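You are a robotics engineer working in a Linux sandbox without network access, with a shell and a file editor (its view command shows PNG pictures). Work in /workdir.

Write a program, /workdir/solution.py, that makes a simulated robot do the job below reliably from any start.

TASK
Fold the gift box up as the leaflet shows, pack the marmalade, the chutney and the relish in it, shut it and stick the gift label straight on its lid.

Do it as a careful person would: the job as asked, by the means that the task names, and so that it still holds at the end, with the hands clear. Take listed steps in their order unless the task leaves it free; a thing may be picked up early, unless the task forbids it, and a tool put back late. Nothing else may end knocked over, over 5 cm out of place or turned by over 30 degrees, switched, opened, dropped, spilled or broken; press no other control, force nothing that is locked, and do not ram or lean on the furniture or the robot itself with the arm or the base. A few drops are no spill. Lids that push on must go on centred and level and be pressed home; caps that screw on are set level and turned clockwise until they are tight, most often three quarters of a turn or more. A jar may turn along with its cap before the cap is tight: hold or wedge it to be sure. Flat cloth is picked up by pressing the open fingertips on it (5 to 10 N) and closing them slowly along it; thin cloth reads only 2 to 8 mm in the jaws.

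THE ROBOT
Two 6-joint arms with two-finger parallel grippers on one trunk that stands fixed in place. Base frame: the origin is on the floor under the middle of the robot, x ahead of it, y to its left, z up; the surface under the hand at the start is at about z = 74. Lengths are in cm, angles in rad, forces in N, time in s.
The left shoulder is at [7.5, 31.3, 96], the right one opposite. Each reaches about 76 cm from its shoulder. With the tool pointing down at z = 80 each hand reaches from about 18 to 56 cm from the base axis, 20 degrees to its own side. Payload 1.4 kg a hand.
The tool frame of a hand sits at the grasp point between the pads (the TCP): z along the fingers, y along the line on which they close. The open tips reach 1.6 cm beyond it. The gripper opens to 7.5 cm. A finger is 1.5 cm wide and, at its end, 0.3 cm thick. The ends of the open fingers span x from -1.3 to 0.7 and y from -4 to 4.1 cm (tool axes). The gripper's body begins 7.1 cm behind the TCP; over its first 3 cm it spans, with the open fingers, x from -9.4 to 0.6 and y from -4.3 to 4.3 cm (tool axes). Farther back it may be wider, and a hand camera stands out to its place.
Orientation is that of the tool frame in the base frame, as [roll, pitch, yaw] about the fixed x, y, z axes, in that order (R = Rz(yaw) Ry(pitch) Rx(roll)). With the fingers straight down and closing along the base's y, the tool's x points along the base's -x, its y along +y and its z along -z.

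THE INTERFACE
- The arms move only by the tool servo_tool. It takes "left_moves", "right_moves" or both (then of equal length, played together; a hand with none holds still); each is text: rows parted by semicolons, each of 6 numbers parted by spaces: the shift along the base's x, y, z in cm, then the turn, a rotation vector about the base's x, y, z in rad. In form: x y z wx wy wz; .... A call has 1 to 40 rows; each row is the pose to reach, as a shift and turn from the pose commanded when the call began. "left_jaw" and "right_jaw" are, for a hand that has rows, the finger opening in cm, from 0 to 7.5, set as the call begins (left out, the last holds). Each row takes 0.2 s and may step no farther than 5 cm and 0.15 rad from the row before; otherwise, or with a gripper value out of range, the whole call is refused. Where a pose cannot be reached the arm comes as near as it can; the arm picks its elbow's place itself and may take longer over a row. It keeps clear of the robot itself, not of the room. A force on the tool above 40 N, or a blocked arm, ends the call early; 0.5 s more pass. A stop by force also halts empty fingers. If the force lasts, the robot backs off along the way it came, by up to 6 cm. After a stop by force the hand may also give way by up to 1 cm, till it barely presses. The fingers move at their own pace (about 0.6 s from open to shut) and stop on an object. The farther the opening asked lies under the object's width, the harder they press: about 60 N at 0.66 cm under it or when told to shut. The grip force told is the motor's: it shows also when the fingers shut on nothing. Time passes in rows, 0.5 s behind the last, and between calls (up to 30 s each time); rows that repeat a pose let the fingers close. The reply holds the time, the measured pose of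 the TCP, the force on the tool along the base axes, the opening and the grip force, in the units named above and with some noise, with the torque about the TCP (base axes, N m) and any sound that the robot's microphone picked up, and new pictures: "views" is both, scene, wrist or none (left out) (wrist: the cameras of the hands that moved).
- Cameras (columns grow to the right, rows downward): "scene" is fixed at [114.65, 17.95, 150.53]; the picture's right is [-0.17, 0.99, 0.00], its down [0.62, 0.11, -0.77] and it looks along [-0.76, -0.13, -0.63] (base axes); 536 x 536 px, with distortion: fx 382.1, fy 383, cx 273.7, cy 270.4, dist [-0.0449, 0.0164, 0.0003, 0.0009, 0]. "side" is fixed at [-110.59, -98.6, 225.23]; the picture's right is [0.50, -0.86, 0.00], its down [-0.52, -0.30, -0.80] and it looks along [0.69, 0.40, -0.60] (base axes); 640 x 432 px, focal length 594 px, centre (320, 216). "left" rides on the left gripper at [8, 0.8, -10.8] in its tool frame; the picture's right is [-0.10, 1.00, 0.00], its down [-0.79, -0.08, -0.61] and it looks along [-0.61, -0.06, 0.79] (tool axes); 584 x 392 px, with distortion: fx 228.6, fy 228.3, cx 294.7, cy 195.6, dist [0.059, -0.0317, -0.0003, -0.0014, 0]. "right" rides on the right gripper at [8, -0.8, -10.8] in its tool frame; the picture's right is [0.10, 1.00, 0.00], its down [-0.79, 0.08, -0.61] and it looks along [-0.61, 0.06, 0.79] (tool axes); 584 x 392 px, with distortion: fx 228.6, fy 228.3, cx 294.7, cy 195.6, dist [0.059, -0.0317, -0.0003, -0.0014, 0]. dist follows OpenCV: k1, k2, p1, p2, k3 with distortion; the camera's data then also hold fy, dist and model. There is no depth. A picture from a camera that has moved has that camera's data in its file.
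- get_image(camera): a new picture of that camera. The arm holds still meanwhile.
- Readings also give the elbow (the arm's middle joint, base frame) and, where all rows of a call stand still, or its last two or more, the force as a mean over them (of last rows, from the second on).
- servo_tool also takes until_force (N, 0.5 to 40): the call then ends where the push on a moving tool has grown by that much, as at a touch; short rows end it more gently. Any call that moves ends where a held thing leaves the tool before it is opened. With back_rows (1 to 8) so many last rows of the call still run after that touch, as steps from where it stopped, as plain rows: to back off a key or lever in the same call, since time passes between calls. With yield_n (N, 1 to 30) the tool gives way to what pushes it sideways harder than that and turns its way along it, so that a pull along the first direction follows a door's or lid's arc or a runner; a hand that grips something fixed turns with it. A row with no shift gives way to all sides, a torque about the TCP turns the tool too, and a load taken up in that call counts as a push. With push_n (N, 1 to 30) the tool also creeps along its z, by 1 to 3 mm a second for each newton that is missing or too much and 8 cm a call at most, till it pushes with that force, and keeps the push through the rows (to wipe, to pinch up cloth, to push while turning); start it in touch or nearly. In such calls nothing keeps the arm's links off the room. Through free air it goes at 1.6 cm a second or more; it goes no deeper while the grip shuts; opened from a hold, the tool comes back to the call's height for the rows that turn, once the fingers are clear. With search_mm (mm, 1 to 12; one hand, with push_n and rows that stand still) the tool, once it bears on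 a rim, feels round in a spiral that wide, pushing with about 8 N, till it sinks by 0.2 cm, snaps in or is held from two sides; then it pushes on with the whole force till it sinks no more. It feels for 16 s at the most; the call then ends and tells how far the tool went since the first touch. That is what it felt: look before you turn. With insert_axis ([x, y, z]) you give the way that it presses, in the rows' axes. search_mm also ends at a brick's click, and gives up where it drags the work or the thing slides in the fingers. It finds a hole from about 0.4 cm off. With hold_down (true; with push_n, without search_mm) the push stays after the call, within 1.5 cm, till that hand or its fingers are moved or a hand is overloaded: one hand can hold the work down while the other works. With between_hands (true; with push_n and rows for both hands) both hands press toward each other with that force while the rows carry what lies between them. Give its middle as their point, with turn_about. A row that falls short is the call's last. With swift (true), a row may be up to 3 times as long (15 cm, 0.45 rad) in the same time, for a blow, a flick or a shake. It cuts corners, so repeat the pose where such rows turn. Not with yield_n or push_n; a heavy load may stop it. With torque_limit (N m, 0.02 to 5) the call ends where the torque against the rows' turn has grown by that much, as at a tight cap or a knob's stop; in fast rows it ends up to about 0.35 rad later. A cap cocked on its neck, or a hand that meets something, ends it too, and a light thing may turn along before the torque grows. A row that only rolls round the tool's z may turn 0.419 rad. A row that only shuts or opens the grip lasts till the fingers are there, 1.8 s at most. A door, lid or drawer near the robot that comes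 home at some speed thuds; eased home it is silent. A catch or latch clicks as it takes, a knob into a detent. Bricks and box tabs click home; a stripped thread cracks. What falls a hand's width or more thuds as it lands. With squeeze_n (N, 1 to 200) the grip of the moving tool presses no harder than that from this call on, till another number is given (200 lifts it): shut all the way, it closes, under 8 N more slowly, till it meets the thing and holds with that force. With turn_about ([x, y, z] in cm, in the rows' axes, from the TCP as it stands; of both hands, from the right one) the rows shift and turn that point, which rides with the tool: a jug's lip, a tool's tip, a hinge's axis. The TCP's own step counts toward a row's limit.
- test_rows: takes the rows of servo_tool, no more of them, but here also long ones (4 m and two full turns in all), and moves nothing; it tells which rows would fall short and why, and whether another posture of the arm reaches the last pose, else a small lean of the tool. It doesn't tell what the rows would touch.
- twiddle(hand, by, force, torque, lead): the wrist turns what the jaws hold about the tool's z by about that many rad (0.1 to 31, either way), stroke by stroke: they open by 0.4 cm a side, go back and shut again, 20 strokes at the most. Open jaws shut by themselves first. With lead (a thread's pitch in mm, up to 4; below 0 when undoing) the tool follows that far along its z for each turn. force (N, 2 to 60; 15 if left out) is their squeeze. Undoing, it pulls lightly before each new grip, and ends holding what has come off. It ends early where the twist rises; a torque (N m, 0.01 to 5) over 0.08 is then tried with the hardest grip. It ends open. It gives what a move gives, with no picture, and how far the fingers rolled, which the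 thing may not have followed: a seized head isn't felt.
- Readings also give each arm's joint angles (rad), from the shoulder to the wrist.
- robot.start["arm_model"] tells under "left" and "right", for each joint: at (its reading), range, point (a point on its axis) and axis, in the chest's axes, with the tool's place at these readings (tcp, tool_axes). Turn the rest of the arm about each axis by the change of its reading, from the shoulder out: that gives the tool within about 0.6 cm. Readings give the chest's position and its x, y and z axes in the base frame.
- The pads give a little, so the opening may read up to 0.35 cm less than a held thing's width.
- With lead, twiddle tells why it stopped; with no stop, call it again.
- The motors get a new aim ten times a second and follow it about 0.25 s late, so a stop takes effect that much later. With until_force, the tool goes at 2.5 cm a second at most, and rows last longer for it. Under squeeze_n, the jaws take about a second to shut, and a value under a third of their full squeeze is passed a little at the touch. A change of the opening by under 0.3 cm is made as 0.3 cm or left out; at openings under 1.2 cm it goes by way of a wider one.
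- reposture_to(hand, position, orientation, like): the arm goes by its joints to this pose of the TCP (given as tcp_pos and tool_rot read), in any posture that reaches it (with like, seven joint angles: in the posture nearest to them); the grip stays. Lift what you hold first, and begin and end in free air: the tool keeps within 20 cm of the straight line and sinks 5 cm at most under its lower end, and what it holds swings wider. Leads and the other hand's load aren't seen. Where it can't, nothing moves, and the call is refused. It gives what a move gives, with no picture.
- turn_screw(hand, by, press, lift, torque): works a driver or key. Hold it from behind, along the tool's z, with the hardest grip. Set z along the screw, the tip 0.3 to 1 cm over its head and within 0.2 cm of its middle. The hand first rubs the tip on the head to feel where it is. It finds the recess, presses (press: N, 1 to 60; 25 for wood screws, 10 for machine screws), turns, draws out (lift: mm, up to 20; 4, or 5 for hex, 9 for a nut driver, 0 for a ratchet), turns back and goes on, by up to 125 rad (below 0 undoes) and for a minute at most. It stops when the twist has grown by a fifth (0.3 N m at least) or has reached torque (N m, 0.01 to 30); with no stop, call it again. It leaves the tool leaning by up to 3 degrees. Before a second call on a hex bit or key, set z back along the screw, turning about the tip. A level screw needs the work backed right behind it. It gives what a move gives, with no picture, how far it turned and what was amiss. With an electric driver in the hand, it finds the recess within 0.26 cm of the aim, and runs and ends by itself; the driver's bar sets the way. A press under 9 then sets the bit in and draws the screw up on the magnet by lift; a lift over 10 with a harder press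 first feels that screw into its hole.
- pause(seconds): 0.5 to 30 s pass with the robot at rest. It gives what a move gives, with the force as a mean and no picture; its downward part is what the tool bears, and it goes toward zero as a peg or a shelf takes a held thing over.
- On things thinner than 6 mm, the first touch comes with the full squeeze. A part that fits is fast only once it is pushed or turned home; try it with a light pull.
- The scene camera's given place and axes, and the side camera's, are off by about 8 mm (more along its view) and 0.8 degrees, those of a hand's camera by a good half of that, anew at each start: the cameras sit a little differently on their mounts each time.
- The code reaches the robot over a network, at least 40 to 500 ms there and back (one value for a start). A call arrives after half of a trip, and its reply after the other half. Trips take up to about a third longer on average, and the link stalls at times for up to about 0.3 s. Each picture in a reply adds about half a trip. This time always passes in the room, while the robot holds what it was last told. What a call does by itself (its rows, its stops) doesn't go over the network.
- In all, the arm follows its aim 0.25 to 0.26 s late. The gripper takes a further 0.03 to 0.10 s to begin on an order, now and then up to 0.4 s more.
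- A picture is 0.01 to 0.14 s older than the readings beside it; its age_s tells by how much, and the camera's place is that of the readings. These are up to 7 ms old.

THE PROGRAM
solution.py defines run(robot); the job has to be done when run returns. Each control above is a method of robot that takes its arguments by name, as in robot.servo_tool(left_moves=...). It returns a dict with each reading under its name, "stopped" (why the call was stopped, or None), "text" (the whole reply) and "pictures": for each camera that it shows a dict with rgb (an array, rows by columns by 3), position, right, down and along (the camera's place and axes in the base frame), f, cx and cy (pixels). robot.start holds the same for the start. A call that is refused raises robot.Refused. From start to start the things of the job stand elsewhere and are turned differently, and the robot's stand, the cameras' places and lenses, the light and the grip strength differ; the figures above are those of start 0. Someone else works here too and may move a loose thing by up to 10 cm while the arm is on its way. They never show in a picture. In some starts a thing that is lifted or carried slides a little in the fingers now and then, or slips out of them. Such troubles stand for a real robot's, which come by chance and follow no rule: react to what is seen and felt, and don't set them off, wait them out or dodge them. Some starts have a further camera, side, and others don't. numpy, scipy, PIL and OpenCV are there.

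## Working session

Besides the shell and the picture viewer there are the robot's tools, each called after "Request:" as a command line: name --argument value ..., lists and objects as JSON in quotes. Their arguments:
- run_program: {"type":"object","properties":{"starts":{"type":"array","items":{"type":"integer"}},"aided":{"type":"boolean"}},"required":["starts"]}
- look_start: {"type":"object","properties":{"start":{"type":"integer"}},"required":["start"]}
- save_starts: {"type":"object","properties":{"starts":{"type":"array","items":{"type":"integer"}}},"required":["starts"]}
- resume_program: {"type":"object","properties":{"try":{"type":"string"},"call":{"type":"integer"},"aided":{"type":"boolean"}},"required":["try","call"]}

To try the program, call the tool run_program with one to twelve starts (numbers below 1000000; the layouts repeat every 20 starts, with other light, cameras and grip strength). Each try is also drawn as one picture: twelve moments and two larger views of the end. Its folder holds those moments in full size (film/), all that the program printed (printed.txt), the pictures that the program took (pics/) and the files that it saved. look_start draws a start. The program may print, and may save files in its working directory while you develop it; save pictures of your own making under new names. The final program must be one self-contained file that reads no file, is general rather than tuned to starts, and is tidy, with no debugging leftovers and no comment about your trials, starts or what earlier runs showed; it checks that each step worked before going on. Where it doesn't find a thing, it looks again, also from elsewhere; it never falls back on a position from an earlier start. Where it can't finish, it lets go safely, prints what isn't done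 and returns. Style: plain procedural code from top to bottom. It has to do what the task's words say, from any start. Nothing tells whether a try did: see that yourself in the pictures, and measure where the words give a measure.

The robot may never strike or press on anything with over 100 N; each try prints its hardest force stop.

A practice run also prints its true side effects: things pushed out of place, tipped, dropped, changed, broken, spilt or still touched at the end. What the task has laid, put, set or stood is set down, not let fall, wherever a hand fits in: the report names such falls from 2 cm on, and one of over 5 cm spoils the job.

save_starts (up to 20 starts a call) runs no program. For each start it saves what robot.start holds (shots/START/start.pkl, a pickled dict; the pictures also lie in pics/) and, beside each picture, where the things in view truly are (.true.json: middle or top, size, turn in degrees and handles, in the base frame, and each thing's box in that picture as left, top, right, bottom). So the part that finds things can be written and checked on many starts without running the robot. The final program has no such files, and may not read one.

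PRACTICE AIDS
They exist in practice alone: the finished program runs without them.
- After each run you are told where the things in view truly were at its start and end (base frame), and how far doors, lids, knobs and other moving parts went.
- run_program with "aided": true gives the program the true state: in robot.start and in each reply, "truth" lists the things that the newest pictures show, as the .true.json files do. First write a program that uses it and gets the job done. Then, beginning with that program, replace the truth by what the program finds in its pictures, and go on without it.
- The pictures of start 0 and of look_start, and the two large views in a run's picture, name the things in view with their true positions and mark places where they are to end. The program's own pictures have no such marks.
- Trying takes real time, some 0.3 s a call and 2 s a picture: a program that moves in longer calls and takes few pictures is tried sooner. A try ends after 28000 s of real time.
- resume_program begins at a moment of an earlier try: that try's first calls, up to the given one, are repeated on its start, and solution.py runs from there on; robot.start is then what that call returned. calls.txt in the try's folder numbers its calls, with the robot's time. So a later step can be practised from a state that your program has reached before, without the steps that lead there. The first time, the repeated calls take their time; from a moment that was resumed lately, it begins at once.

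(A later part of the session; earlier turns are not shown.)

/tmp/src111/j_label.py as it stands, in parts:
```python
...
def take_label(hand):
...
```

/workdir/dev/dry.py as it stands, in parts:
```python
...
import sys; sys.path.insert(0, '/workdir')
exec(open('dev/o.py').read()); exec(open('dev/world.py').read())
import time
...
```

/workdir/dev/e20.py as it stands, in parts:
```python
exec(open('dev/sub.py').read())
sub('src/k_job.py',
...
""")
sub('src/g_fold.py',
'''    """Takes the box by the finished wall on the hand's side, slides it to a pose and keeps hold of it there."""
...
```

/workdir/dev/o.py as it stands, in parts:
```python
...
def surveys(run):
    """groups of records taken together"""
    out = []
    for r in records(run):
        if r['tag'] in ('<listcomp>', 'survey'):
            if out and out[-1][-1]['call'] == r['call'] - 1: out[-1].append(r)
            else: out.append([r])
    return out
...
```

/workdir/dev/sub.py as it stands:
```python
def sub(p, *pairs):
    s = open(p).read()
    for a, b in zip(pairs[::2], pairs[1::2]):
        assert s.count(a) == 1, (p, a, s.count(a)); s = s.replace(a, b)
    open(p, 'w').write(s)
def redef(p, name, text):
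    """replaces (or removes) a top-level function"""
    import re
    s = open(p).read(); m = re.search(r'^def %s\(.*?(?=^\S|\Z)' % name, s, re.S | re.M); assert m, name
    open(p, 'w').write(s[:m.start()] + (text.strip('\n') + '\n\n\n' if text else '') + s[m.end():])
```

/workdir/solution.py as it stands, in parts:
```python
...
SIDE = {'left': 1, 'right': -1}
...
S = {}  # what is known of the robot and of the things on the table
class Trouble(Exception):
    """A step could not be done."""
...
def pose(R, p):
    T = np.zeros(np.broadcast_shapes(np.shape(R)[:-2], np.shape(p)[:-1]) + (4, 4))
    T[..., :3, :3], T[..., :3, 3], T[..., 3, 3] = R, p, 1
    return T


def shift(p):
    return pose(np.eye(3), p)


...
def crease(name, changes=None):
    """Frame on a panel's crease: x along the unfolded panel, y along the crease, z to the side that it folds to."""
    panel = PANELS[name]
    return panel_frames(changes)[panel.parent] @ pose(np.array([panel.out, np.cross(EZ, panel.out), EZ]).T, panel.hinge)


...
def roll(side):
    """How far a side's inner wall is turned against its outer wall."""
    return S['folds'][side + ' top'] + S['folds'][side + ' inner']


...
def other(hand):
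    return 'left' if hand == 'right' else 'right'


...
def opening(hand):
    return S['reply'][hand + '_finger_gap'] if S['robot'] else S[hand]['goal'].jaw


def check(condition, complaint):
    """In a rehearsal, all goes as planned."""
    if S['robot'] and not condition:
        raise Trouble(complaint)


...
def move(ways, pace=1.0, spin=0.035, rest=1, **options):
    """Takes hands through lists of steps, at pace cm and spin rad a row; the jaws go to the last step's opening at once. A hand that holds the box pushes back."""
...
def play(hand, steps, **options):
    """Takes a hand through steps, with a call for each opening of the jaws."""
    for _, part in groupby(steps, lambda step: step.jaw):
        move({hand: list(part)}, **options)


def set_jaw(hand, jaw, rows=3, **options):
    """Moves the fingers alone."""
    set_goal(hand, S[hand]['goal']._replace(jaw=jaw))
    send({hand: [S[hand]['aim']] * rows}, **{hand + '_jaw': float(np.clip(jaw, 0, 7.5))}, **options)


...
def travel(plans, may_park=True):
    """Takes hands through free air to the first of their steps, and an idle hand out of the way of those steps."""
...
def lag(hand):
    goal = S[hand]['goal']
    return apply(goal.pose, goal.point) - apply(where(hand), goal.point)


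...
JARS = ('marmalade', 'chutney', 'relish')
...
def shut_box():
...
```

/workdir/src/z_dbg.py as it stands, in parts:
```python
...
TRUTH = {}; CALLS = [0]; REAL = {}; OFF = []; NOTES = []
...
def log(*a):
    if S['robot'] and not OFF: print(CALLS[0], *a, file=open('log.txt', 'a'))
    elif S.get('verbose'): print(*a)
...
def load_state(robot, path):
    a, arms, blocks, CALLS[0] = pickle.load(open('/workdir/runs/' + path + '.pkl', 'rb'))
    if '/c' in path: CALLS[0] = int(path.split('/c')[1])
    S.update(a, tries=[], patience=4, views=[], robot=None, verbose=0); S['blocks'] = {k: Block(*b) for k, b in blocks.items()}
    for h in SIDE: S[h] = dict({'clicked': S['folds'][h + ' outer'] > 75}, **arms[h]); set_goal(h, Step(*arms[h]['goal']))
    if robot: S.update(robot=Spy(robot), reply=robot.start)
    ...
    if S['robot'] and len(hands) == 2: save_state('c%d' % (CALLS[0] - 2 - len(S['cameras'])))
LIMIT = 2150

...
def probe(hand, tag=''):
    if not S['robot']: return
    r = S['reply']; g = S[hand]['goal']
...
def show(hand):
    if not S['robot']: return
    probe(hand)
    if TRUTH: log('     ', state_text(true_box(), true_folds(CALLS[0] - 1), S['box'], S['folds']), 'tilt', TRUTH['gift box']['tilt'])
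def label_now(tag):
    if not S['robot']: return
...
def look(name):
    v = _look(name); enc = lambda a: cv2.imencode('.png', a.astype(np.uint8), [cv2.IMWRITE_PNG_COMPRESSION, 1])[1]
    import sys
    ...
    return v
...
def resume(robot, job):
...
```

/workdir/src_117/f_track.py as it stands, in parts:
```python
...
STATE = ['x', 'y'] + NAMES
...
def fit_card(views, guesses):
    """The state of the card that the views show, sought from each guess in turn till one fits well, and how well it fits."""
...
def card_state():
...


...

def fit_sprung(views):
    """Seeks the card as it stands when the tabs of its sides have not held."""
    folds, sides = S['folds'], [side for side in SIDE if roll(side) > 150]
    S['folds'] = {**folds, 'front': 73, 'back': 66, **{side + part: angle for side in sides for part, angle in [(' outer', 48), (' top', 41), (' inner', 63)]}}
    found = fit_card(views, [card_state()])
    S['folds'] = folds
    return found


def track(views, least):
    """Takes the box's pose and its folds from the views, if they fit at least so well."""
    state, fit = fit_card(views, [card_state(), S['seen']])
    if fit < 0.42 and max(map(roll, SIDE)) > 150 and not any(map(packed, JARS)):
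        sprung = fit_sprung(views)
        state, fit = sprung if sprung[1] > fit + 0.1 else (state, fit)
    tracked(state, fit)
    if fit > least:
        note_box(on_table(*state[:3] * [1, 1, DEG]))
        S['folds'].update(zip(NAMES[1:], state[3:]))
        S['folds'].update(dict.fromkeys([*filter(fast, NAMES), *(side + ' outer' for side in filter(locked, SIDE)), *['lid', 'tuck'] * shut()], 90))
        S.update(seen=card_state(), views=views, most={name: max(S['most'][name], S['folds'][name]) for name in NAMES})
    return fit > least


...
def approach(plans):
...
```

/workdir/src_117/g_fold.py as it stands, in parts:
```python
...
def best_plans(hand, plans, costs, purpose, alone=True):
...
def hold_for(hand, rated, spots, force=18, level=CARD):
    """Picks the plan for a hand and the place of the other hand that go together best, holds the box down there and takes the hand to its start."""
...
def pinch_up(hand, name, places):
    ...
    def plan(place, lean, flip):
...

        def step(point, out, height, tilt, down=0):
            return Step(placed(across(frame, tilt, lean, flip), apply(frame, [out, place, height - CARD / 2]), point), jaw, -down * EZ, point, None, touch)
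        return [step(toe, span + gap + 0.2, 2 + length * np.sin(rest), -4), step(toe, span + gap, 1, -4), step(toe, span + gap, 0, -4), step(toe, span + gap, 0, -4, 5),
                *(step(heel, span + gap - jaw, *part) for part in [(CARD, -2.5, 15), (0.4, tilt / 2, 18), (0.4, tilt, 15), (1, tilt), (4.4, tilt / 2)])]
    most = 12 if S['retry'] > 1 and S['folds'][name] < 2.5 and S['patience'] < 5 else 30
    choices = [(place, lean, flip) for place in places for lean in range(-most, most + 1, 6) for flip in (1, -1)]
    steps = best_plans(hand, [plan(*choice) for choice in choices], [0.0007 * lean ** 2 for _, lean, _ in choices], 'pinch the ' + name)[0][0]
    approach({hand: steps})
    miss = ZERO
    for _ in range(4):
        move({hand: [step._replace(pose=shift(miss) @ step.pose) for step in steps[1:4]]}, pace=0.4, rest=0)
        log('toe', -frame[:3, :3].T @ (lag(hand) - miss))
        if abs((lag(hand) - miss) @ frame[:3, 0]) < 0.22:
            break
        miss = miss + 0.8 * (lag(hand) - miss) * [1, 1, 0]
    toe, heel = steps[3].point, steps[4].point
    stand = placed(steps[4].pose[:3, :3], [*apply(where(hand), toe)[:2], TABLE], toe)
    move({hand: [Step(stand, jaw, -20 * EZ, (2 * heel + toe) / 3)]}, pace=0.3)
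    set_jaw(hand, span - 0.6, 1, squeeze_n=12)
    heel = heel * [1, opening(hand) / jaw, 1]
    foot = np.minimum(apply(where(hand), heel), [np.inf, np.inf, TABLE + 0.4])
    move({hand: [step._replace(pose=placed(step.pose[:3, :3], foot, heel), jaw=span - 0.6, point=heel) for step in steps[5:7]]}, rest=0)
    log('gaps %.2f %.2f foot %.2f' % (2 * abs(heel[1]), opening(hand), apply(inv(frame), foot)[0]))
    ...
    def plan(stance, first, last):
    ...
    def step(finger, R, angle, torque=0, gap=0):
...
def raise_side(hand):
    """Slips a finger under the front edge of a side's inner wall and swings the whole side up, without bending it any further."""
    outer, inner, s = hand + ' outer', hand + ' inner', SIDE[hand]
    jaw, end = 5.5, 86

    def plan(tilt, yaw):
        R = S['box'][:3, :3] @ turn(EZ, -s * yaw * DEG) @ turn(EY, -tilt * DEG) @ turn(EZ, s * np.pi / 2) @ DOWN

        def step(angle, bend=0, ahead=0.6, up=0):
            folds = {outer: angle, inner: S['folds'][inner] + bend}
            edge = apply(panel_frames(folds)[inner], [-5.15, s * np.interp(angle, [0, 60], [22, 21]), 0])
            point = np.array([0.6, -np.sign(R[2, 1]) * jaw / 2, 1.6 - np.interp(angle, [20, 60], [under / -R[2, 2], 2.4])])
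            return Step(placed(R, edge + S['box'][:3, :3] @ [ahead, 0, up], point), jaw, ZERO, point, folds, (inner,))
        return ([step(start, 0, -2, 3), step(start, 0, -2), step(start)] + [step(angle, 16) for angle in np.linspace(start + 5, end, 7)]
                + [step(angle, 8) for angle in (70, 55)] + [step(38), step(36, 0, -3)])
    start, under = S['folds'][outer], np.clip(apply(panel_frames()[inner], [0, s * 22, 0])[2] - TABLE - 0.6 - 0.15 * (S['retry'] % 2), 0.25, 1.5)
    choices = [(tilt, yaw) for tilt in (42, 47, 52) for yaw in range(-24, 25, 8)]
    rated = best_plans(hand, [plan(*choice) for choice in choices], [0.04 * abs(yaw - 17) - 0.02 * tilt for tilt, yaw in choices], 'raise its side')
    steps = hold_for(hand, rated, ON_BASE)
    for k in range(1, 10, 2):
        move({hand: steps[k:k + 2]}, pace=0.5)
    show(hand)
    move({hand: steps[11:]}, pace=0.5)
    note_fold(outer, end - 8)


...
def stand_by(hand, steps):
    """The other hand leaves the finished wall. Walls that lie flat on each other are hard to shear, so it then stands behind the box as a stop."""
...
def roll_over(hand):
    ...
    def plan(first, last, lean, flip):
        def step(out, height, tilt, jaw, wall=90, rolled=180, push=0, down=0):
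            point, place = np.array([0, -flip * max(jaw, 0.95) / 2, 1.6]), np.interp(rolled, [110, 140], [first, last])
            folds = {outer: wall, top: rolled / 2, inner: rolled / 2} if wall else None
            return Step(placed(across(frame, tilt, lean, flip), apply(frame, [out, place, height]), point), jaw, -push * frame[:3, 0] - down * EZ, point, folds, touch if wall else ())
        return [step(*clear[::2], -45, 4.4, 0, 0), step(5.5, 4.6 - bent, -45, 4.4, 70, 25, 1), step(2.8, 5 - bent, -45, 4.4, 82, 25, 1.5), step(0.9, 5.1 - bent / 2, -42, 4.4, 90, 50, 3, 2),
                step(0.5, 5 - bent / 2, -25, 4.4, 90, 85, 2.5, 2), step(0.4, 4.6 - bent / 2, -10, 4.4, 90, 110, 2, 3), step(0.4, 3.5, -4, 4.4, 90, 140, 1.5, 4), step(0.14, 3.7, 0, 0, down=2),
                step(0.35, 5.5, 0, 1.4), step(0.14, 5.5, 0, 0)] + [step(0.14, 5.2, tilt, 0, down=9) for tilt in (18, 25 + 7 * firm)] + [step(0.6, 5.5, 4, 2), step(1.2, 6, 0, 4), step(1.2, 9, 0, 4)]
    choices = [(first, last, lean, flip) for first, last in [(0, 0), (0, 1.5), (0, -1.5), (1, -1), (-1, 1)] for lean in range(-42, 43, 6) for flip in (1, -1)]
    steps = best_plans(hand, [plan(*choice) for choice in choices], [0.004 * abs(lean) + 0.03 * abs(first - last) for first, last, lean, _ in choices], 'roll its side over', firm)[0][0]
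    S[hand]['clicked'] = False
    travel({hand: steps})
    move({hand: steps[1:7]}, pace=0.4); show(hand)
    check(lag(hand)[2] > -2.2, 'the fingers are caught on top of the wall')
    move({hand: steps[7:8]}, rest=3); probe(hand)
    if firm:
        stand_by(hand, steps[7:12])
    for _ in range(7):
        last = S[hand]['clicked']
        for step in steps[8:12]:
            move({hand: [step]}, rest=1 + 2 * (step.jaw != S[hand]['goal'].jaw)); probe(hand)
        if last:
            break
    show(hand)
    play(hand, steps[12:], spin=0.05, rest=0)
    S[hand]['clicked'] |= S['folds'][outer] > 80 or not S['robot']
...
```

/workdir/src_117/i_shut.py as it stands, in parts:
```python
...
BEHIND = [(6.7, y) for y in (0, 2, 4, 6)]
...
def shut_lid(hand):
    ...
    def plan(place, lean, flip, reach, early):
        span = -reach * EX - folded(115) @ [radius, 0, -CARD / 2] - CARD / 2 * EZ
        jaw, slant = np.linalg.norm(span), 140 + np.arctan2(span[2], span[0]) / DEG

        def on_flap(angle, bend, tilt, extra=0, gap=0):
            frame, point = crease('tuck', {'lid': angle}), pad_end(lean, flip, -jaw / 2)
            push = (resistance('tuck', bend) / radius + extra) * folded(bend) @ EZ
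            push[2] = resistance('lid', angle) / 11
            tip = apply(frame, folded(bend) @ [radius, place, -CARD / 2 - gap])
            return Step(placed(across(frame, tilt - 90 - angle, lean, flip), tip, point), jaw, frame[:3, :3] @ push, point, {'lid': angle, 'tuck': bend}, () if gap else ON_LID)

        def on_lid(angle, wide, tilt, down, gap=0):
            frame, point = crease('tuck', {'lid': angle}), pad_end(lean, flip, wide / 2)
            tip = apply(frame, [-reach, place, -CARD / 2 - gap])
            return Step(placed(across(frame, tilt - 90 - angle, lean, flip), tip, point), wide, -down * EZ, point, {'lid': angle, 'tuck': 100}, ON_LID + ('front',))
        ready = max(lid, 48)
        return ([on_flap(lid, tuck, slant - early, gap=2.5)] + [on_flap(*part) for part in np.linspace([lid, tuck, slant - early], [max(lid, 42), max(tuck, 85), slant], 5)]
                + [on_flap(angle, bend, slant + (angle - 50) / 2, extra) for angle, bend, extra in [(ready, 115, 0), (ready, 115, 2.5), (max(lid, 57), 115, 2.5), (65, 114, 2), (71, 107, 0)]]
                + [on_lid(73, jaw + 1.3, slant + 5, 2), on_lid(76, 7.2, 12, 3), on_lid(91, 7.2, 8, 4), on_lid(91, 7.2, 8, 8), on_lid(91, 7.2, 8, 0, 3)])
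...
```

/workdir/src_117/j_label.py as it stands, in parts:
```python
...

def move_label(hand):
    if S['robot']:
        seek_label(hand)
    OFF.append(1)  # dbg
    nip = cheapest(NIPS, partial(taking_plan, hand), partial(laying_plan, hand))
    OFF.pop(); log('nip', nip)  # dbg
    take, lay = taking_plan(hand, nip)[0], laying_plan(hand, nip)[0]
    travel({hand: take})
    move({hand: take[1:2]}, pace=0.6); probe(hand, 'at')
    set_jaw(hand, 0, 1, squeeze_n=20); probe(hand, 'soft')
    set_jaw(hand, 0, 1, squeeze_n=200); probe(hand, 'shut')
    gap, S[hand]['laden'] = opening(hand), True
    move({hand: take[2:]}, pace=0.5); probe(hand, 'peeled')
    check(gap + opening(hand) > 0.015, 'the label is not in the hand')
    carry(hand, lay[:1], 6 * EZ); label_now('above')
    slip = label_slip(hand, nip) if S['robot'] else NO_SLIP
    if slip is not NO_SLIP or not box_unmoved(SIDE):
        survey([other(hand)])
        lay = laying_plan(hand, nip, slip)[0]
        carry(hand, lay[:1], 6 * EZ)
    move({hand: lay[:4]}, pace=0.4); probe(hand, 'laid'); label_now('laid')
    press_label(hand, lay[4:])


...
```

```bash
cd /workdir; cat > dev/e21.py <<'EOF'
exec(open('dev/sub.py').read())
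redef('src/f_track.py', 'fit_sprung', '''
def fit_sprung(views, sides):
    """Seeks the card as it stands when the tabs of some sides have not held."""
    folds = S['folds']
    S['folds'] = {**folds, **{side + part: angle for side in sides for part, angle in [(' outer', 48), (' top', 41), (' inner', 63)]}}
    if not any(map(locked, SIDE)):
        S['folds'].update(front=73, back=66)
    found = fit_card(views, [card_state()]); log('sprung', sides, found[1], [round(found[0][STATE.index(side + ' outer')]) for side in sides])
    S['folds'] = folds
    return found
''')
sub('src/f_track.py', '''    if fit < 0.42 and max(map(roll, SIDE)) > 150 and not any(map(packed, JARS)):
        sprung = fit_sprung(views)
        state, fit = sprung if sprung[1] > fit + 0.1 else (state, fit)
''', '''    rolled = [side for side in SIDE if roll(side) > 150 and state[STATE.index(side + ' outer')] > 70 and not any(map(packed, JARS))]
    sagging = state[STATE.index('back')] < 77
    if doubtful := [side for side in rolled if fit < 0.42 or sagging or S['seen'][STATE.index(side + ' outer')] < 70]:
        sprung = fit_sprung(views, doubtful)
        state, fit = sprung if sprung[1] > fit + (0 if sagging else 0.1 if fit < 0.42 else 0.05) else (state, fit)
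''')
sub('src/g_fold.py', "0.15 * (S['retry'] % 2)", "(0, 0.35, 0.15, 0.5)[S['retry'] % 4]",
"for lean in range(-42, 43, 6) for flip in (1, -1)]\n    steps = best_plans(hand, [plan(*choice) for choice in choices], [0.004 * abs(lean) + 0.03",
"for lean in range(-42, 43, 6) for flip in (1, -1) if last * lean > -55 or S['patience'] > 4]\n    steps = best_plans(hand, [plan(*choice) for choice in choices], [0.004 * abs(lean) + 0.03",
'''    if firm:
        stand_by(hand, steps[7:12])
''', '''    if opening(hand) > 2.8:
        play(hand, steps[13:], rest=0)
        raise Trouble('the inner wall has not come down')
    if firm:
        stand_by(hand, steps[7:12])
''')
sub('src/j_label.py', '''def move_label(hand):
''', '''def take_label(hand, steps):
    """Jaws that shut on more than the label have the feeder's edge too, and grip again farther out."""
    travel({hand: steps})
    for out in (0, 0.6, 1.1):
        move({hand: [steps[1]._replace(pose=shift(-out * S['blocks']['feeder'].pose[:3, 0]) @ steps[1].pose)]}, pace=0.6); probe(hand, 'at')
        set_jaw(hand, 0, 1, squeeze_n=20); probe(hand, 'soft')
        if opening(hand) < 0.13:
            break
        set_jaw(hand, steps[1].jaw, 1)
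    check(opening(hand) < 0.13, "the fingers catch the feeder's edge")
    set_jaw(hand, 0, 1, squeeze_n=200); probe(hand, 'shut')
    gap, S[hand]['laden'] = opening(hand), True
    move({hand: steps[2:]}, pace=0.5); probe(hand, 'peeled')
    check(gap + opening(hand) > 0.015 and np.linalg.norm(lag(hand)) < 3, 'the label has not come off the feeder')


def move_label(hand):
''', '''    travel({hand: take})
    move({hand: take[1:2]}, pace=0.6); probe(hand, 'at')
    set_jaw(hand, 0, 1, squeeze_n=20); probe(hand, 'soft')
    set_jaw(hand, 0, 1, squeeze_n=200); probe(hand, 'shut')
    gap, S[hand]['laden'] = opening(hand), True
    move({hand: take[2:]}, pace=0.5); probe(hand, 'peeled')
    check(gap + opening(hand) > 0.015, 'the label is not in the hand')
''', '''    take_label(hand, take)
''')
sub('src/i_shut.py', '''        ready = max(lid, 48)
''', '', "[(ready, 115, 0), (ready, 115, 2.5), (max(lid, 57), 115, 2.5)", "[(48, 115, 0), (48, 115, 2.5), (57, 115, 2.5)",
'''    approach({hand: steps})
    move({hand: steps[1:6]}, pace=0.7, rest=0); show(hand)
    S['folds'].update(steps[5].folds)
    hold_for(hand, [(steps[5:], 0)], BEHIND, 0, 4.3)
    move({hand: steps[6:8]}, pace=0.5); show(hand)
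    move({hand: steps[8:11]}, pace=0.5, rest=0); show(hand)
    play(hand, steps[11:-1], pace=0.5); show(hand)
''', '''    alone = 5 if lid < 38 else 0
    if alone:
        approach({hand: steps})
        move({hand: steps[1:6]}, pace=0.7, rest=0); show(hand)
        S['folds'].update(steps[5].folds)
    hold_for(hand, [(steps[alone:], 0)], BEHIND, 0, 4.3); show(other(hand))
    move({hand: steps[alone + 1:8]}, pace=0.5); show(hand); probe(other(hand))
    if lag(hand) @ crease('tuck', {'lid': 48})[:3, 0] < SQUEEZE or np.linalg.norm(lag(hand)) > 0.9:
        set_jaw(hand, steps[7].jaw - 0.8, 1, squeeze_n=12); show(hand)
    move({hand: [step._replace(jaw=S[hand]['goal'].jaw) for step in steps[8:11]]}, pace=0.5, rest=0); show(hand)
    play(hand, steps[11:-1], pace=0.5, squeeze_n=200); show(hand)
'''.replace("lag(hand) @ crease('tuck', {'lid': 48})[:3, 0] < SQUEEZE or ", ""))
sub('src/z_dbg.py', "    probe(hand)\n    if TRUTH", "    probe(hand)\n    if SHOW: S['tag'] = 'show'; look('scene'); S['tag'] = None\n    if TRUTH", "LIMIT = 2150", "LIMIT = 2150; SHOW = 0")
EOF
python3 dev/e21.py; ls runs/117_start119/c6[34]*; cat > mkr <<'EOF'
#!/bin/bash
cd /workdir; (cat src/[a-y]_*.py src/z_dbg.py dev/h.py $1; echo "def run(robot): resume(robot, job)") > solution.py; python3 -c "import solution"
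EOF
chmod +x mkr; cat > dev/r20.py <<'EOF'
FROM = '117_start119/c636'; SHOW = 1
def job(): shut_box()
EOF
./mkr dev/r20.py; cat > dev/t22.py <<'EOF'
exec(open('dev/o.py').read())
for f in sorted(glob.glob('runs/11[67]_start*')):
    run = f[5:]
    for g in surveys(run):
        r = g[0]; c = '%s/c%d' % (run, r['call'] - 1)
        if len(g) < 3 or not os.path.exists('runs/' + c + '.pkl') or not (r['note'] and r['note'][0].startswith('  >') and max(r['folds'][h + ' top'] + r['folds'][h + ' inner'] for h in SIDE) > 150): continue
        load_state(None, c); was = {h: S['folds'][h + ' outer'] for h in SIDE}; S['box'], S['folds'] = r['box'], dict(r['folds']); vs = [x['view'] for x in g]
        if any(map(packed, JARS)): continue
        f0 = fit_card(vs, [card_state()])[1]; o = []
        for h in SIDE:
            if roll(h) > 150: st, f1 = fit_sprung(vs, [h]); o.append('%s%d:%+.2f@%d' % (h[0], was[h], f1 - f0, st[STATE.index(h + ' outer')]))
        print(run[9:], '%.2f' % f0, *o, end=' | ', flush=True)
EOF
export OMP_NUM_THREADS=1; (python3 - < dev/t22.py > /tmp/t22 2>&1; python3 dev/dry.py 16 2 3 4 > /tmp/a 2>&1) > /dev/null 2>&1 &
OMP_NUM_THREADS=1 timeout 60 python3 dev/dry2.py 117_start119/c636 117_start119/c659; (OMP_NUM_THREADS=1 python3 dev/dry.py 18 13 15 17 > /tmp/b 2>&1) > /dev/null 2>&1 &
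```

```text
runs/117_start119/c63.pkl
runs/117_start119/c636.pkl
117_start119/c636 OK 2s shut_lid r;move_label r
117_start119/c659 OK 6s crease_flaps r;shut_lid r;move_label r
```

```bash
cd /workdir; cat /tmp/t22 | tail -30; echo ---; tail -20 /tmp/a; echo ---; tail -20 /tmp/b; ls; head -c 600 solution.py
```

```text
55 0.57 l90:+0.03@88 | 55 0.65 l90:-0.02@91 | 55 0.55 l90:-0.03@92 r90:-0.04@92 | 56 0.58 l51:-0.00@51 | 56 0.65 l90:-0.29@91 | 56 0.57 l90:+0.00@90 r90:-0.01@90 | ---
116_start83/c637 OK 5s crease_flaps l;shut_lid l;move [42. 0. 16.] c0.8 n0;move_label r
116_start83/c570 OK 6s crease_flaps l;shut_lid l;move [42. 0. 16.] c0.8 n0;move_label r
---
dev
dr
geom_dump.py
go
l2
lg
log.txt
mk
mk2
mkr
off
pics
pv
runs
shots
solution.py
src
src_113
src_114
src_116
src_117
start0
v
v1.png
v2.png
"""Folds the gift box, packs the three jars, shuts the lid and sticks the label on it."""
import re
from collections import namedtuple
from contextlib import suppress
from copy import deepcopy
from functools import lru_cache, partial
from itertools import groupby

import cv2
import numpy as np
from scipy.optimize import least_squares
from scipy.spatial.distance import cdist
from scipy.spatial.transform import Rotation

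DEG = np.pi / 180
TABLE = 74.0
SIDE = {'left': 1, 'right': -1}
EX, EY, EZ = np.eye(3)
ZERO = np.zeros(3)
S = {}  # what is known of the robot and of the things on the table


cl
```

```bash
cd /workdir; ps aux | grep python | head; cat dev/r20.py; cat src/i_shut.py
```

```text
agent    22310  0.0  0.0   4320  2664 ?        S    01:56   0:00 grep python
FROM = '117_start119/c636'; SHOW = 1
def job(): shut_box()
# ---------------------------------------------------------------- shutting the lid

ON_LID = ('lid', 'tuck', 'left wing', 'right wing')
BEHIND = [(6.7, y) for y in (0, 2, 4, 6)]


def side_grip(hand, stance, depth, jaw, folds):
    """The step in which the fingers reach over the crease of the lid's wing."""
    place, lean, flip = stance
    frame = crease(hand + ' wing', folds)
    return Step(placed(across(frame, -90, lean, flip), apply(frame, [-depth, place, 0]), TIP), jaw, ZERO, TIP, folds, ON_LID)


def side_stances(hand):
    return [(-SIDE[hand] * place, SIDE[hand] * lean, flip) for place in (6.2, 7.2) for lean in range(-56, 57, 8) for flip in (1, -1)]


def take_lid(hand):
    """Reaches past a flat wing, sets the lid upright and grips it; gives the step to let go."""
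    def plan(stance, depth):
        return [side_grip(hand, stance, reach, 5.5, {'lid': angle}) for reach, angle in [(-7, S['folds']['lid']), (depth, S['folds']['lid']), (depth, 0), (-7, 0)]]
    choices = [(stance, depth) for stance in side_stances(hand) for depth in (1.3, 1.8, 2.4) if abs(stance[1]) < 25 * depth]
    steps = best_plans(hand, [plan(*choice) for choice in choices], [0.008 * abs(stance[1]) - 0.2 * depth for stance, depth in choices], 'take the lid')[0][0]
    approach({hand: steps})
    move({hand: steps[1:3]})
    set_jaw(hand, 0, 1, squeeze_n=40); probe(hand, 'lid')
    S['folds']['lid'] = 0
    check(opening(hand) > 0.08, 'the lid is not in the hand')
    return steps[3]


def against_grip(hand, steps, **options):
    """Takes a hand through steps while the other one, if it grips the lid, takes up its push."""
    grip = S[other(hand)]['goal']
    move({hand: steps, other(hand): [grip._replace(force=-step.force * busy(other(hand)), point=apply(inv(grip.pose) @ step.pose, step.point)) for step in steps]}, **options)


def clamp_wing(hand):
    """One finger takes a wing round its crease till it and the lid lie between the fingers, which press them together; gives the step to let go."""
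    name, jaw, radius = hand + ' wing', 6.5, 4
    frame, rest = crease(name), S['folds'][name]

    def plan(place, lean, flip):
        nail = NAIL + flip * (jaw / 2 + 0.15) * EY

        def step(angle, gap=0, out=0):
            force = frame[:3, :3] @ folded(angle) @ EZ * resistance(name, angle) / radius
            return Step(placed(across(frame, -90, lean, flip), apply(frame, folded(angle) @ [radius + out, place, -0.4 - gap]), nail), jaw, force, nail, {name: angle}, () if gap else ON_LID)
        return ([step(rest, 2.5, 3 * (rest < 60)), step(rest, 2)] + [step(angle) for angle in np.linspace(rest, 128, 8)]
                + [side_grip(hand, (place, lean, flip), depth, wide, {name: 175}) for depth, wide in [(2.5, jaw), (-3, 4.5)]])
    choices = side_stances(hand)
    steps = best_plans(hand, [plan(*stance) for stance in choices], [0.004 * abs(stance[1]) for stance in choices], 'fold its wing')[0][0]
    approach({hand: steps})
    against_grip(hand, steps[1:-1], pace=0.5)
    set_jaw(hand, 0, 1, squeeze_n=25); probe(hand, 'clamp')
    check(opening(hand) > 0.4, 'the wing is not folded onto the lid')
    S['folds'][name] = 175
    return steps[-1]


def leave_lid(hand, step):
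    set_jaw(hand, step.jaw, 1, squeeze_n=200)
    move({hand: [step]}, rest=0)
    S['folds'][hand + ' wing'] = min(S['folds'][hand + ' wing'], 102)


def crease_flaps(hand):
    """Creases the wings so sharply that they go into the box by themselves, and the flap so that it will still press on the front wall. One hand always holds the lid."""
    helper, flat = other(hand), S['folds'][hand + ' wing'] < 15
    away = (take_lid if flat else clamp_wing)(hand)
    if flat or S['folds'][helper + ' wing'] < 90:
        helper_away = clamp_wing(helper)
        if flat:
            leave_lid(hand, away)
            away = clamp_wing(hand)
        leave_lid(helper, helper_away)
    if S['folds']['tuck'] < 48:
        push_held(helper, 'tuck', 120, [(27.3, place * SIDE[helper]) for place in (-1, 2, 5)], against_grip)
    leave_lid(hand, away)


def shut_lid(hand):
    """One fingertip bends the flap in while the other bears on the lid; so they lead the flap in behind the front wall, and the second one presses the lid home. The other hand stands behind the box."""
    lid, tuck, radius = S['folds']['lid'], S['folds']['tuck'], 3.6

    def plan(place, lean, flip, reach, early):
        span = -reach * EX - folded(115) @ [radius, 0, -CARD / 2] - CARD / 2 * EZ
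        jaw, slant = np.linalg.norm(span), 140 + np.arctan2(span[2], span[0]) / DEG

        def on_flap(angle, bend, tilt, extra=0, gap=0):
            frame, point = crease('tuck', {'lid': angle}), pad_end(lean, flip, -jaw / 2)
            push = (resistance('tuck', bend) / radius + extra) * folded(bend) @ EZ
            push[2] = resistance('lid', angle) / 11
            tip = apply(frame, folded(bend) @ [radius, place, -CARD / 2 - gap])
            return Step(placed(across(frame, tilt - 90 - angle, lean, flip), tip, point), jaw, frame[:3, :3] @ push, point, {'lid': angle, 'tuck': bend}, () if gap else ON_LID)

        def on_lid(angle, wide, tilt, down, gap=0):
            frame, point = crease('tuck', {'lid': angle}), pad_end(lean, flip, wide / 2)
            tip = apply(frame, [-reach, place, -CARD / 2 - gap])
            return Step(placed(across(frame, tilt - 90 - angle, lean, flip), tip, point), wide, -down * EZ, point, {'lid': angle, 'tuck': 100}, ON_LID + ('front',))
        return ([on_flap(lid, tuck, slant - early, gap=2.5)] + [on_flap(*part) for part in np.linspace([lid, tuck, slant - early], [max(lid, 42), max(tuck, 85), slant], 5)]
                + [on_flap(angle, bend, slant + (angle - 50) / 2, extra) for angle, bend, extra in [(48, 115, 0), (48, 115, 2.5), (57, 115, 2.5), (65, 114, 2), (71, 107, 0)]]
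                + [on_lid(73, jaw + 1.3, slant + 5, 2), on_lid(76, 7.2, 12, 3), on_lid(91, 7.2, 8, 4), on_lid(91, 7.2, 8, 8), on_lid(91, 7.2, 8, 0, 3)])
    choices = [(*stance, reach, early) for stance in stances((-2, 0, 2), 39) for reach in (3, 4.4) for early in (0, 20)]
    steps = best_plans(hand, [plan(*choice) for choice in choices], [0.01 * abs(choice[1] + 26 * SIDE[hand]) for choice in choices], 'shut the lid')[0][0]
    alone = 5 if lid < 38 else 0
    if alone:
        approach({hand: steps})
        move({hand: steps[1:6]}, pace=0.7, rest=0); show(hand)
        S['folds'].update(steps[5].folds)
    hold_for(hand, [(steps[alone:], 0)], BEHIND, 0, 4.3); show(other(hand))
    move({hand: steps[alone + 1:8]}, pace=0.5); show(hand); probe(other(hand))
    if np.linalg.norm(lag(hand)) > 0.9:
        set_jaw(hand, steps[7].jaw - 0.8, 1, squeeze_n=12); show(hand)
    move({hand: [step._replace(jaw=S[hand]['goal'].jaw) for step in steps[8:11]]}, pace=0.5, rest=0); show(hand)
    play(hand, steps[11:-1], pace=0.5, squeeze_n=200); show(hand)
    move({hand: steps[-1:]}, rest=0)
    S['folds'].update(lid=91, tuck=90)


def press_lid(hand):
    start, forth, _ = push_plan(hand, 'lid', 91, lambda _: ((21.5, 0), {}))
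    approach({hand: [start] + forth})
    move({hand: forth + [forth[-1]._replace(force=-8 * EZ)]}, pace=0.5); show(hand)
    S['folds'].update(lid=91, tuck=90)
```

Request:
resume_program --try "117_start119" --call 636 --aided true

```text
start 119: the program ran to its end; ended at 1651 s after 183 calls; force stops 0; side effects: none; picture: runs/118_start119/film.png
truly, at the start (base frame, cm): gift box middle [31.7, -2.8, 74.1], turned -44.0 degrees; marmalade middle [25.0, 40.2, 76.7], turned -125.0 degrees; gift box inside top [32.0, -2.6, 74.3], turned -44.0 degrees; chutney middle [32.3, 36.6, 76.7], turned -116.0 degrees; relish middle [39.7, 32.9, 76.7], turned -107.0 degrees; gift label middle [45.3, -39.9, 81.5], turned -55.0 degrees; gift box left lid wing middle [36.1, 17.6, 74.1], turned to 0.0 degrees (shut 90.0, open 0.0); gift box left back ear middle [29.2, 11.8, 74.1], turned to 0.0 degrees (shut 90.0, open 0.0); gift box front wall middle [25.6, -9.2, 74.1], turned to 0.0 degrees (shut 90.0, open 0.0); jar tray middle [32.3, 36.6, 74.6], turned -116.0 degrees; gift box left front ear middle [17.0, -0.8, 74.1], turned to -0.0 degrees (shut 90.0, open 0.0); gift box left outer wall middle [22.3, 6.3, 74.1], turned to -0.0 degrees (shut 90.0, open 0.0); gift box lid middle [44.0, 9.8, 74.1], turned to -0.0 degrees (shut 90.0, open 0.0); gift box back wall middle [37.9, 3.6, 74.1], turned to -0.0 degrees (shut 90.0, open 0.0); gift box right front ear middle [34.3, -17.5, 74.1], turned to -0.0 degrees (shut 90.0, open 0.0); gift box tuck flap middle [49.8, 15.8, 74.1], turned to -0.0 degrees (shut 90.0, open 0.0)
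truly, at the end (base frame, cm): gift box middle [46.3, 7.2, 74.1], turned -59.0 degrees; marmalade middle [49.5, 3.0, 76.4], turned 125.0 degrees; chutney middle [45.0, 6.2, 76.4], turned -148.0 degrees; relish middle [45.8, 13.0, 76.4], turned -76.0 degrees; gift label middle [45.3, -39.9, 81.5], turned -55.0 degrees; gift box tuck flap middle [40.8, 3.8, 86.6], turned to 40.8 degrees (shut 90.0, open 0.0); gift box left lid wing middle [41.7, 14.0, 81.9], turned to 103.0 degrees (shut 90.0, open 0.0); gift box left wall top middle [41.3, 15.3, 80.7], turned to 89.2 degrees (shut 90.0, open 0.0); gift box lid middle [47.1, 7.7, 83.8], turned to 54.1 degrees (shut 90.0, open 0.0); gift box left outer wall middle [41.1, 15.6, 77.4], turned to 89.6 degrees (shut 90.0, open 0.0); gift box left inner wall middle [41.5, 15.0, 77.5], turned to 90.2 degrees (shut 90.0, open 0.0); gift box right lid wing middle [50.2, 0.0, 81.9], turned to 102.3 degrees (shut 90.0, open 0.0); gift box right wall top middle [51.2, -1.0, 80.7], turned to 85.6 degrees (shut 90.0, open 0.0); gift box front wall middle [41.5, 4.2, 77.4], turned to 90.7 degrees (shut 90.0, open 0.0); gift box back wall middle [51.0, 10.1, 77.4], turned to 91.2 degrees (shut 90.0, open 0.0); gift box right inner wall middle [51.0, -0.6, 77.5], turned to 93.8 degrees (shut 90.0, open 0.0)
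truly, parts that move: gift box left lid wing turns from 90 (shut) to 0 (open) degrees: 0 at the start, 0 to 172 on the way, 103 at the end; gift box left back ear turns from 90 (shut) to 0 (open) degrees: 0 at the start, -1.3 to 150.5 on the way, 89.5 at the end; gift box front wall turns from 90 (shut) to 0 (open) degrees: 0 at the start, 0 to 139.7 on the way, 90.7 at the end; gift box left front ear turns from 90 (shut) to 0 (open) degrees: -0 at the start, -9.7 to 153 on the way, 89.5 at the end; gift box left outer wall turns from 90 (shut) to 0 (open) degrees: -0 at the start, -0.1 to 90.4 on the way, 89.6 at the end; gift box lid turns from 90 (shut) to 0 (open) degrees: -0 at the start, -43.1 to 87.1 on the way, 54.1 at the end; gift box back wall turns from 90 (shut) to 0 (open) degrees: -0 at the start, -0 to 91.2 on the way, 91.2 at the end; gift box right front ear turns from 90 (shut) to 0 (open) degrees: -0 at the start, -9.7 to 172 on the way, 89.5 at the end
GAVE UP  ['shut_lid r ', 'shut_lid r ']
real 1045 cpu 42 jobs 7
```

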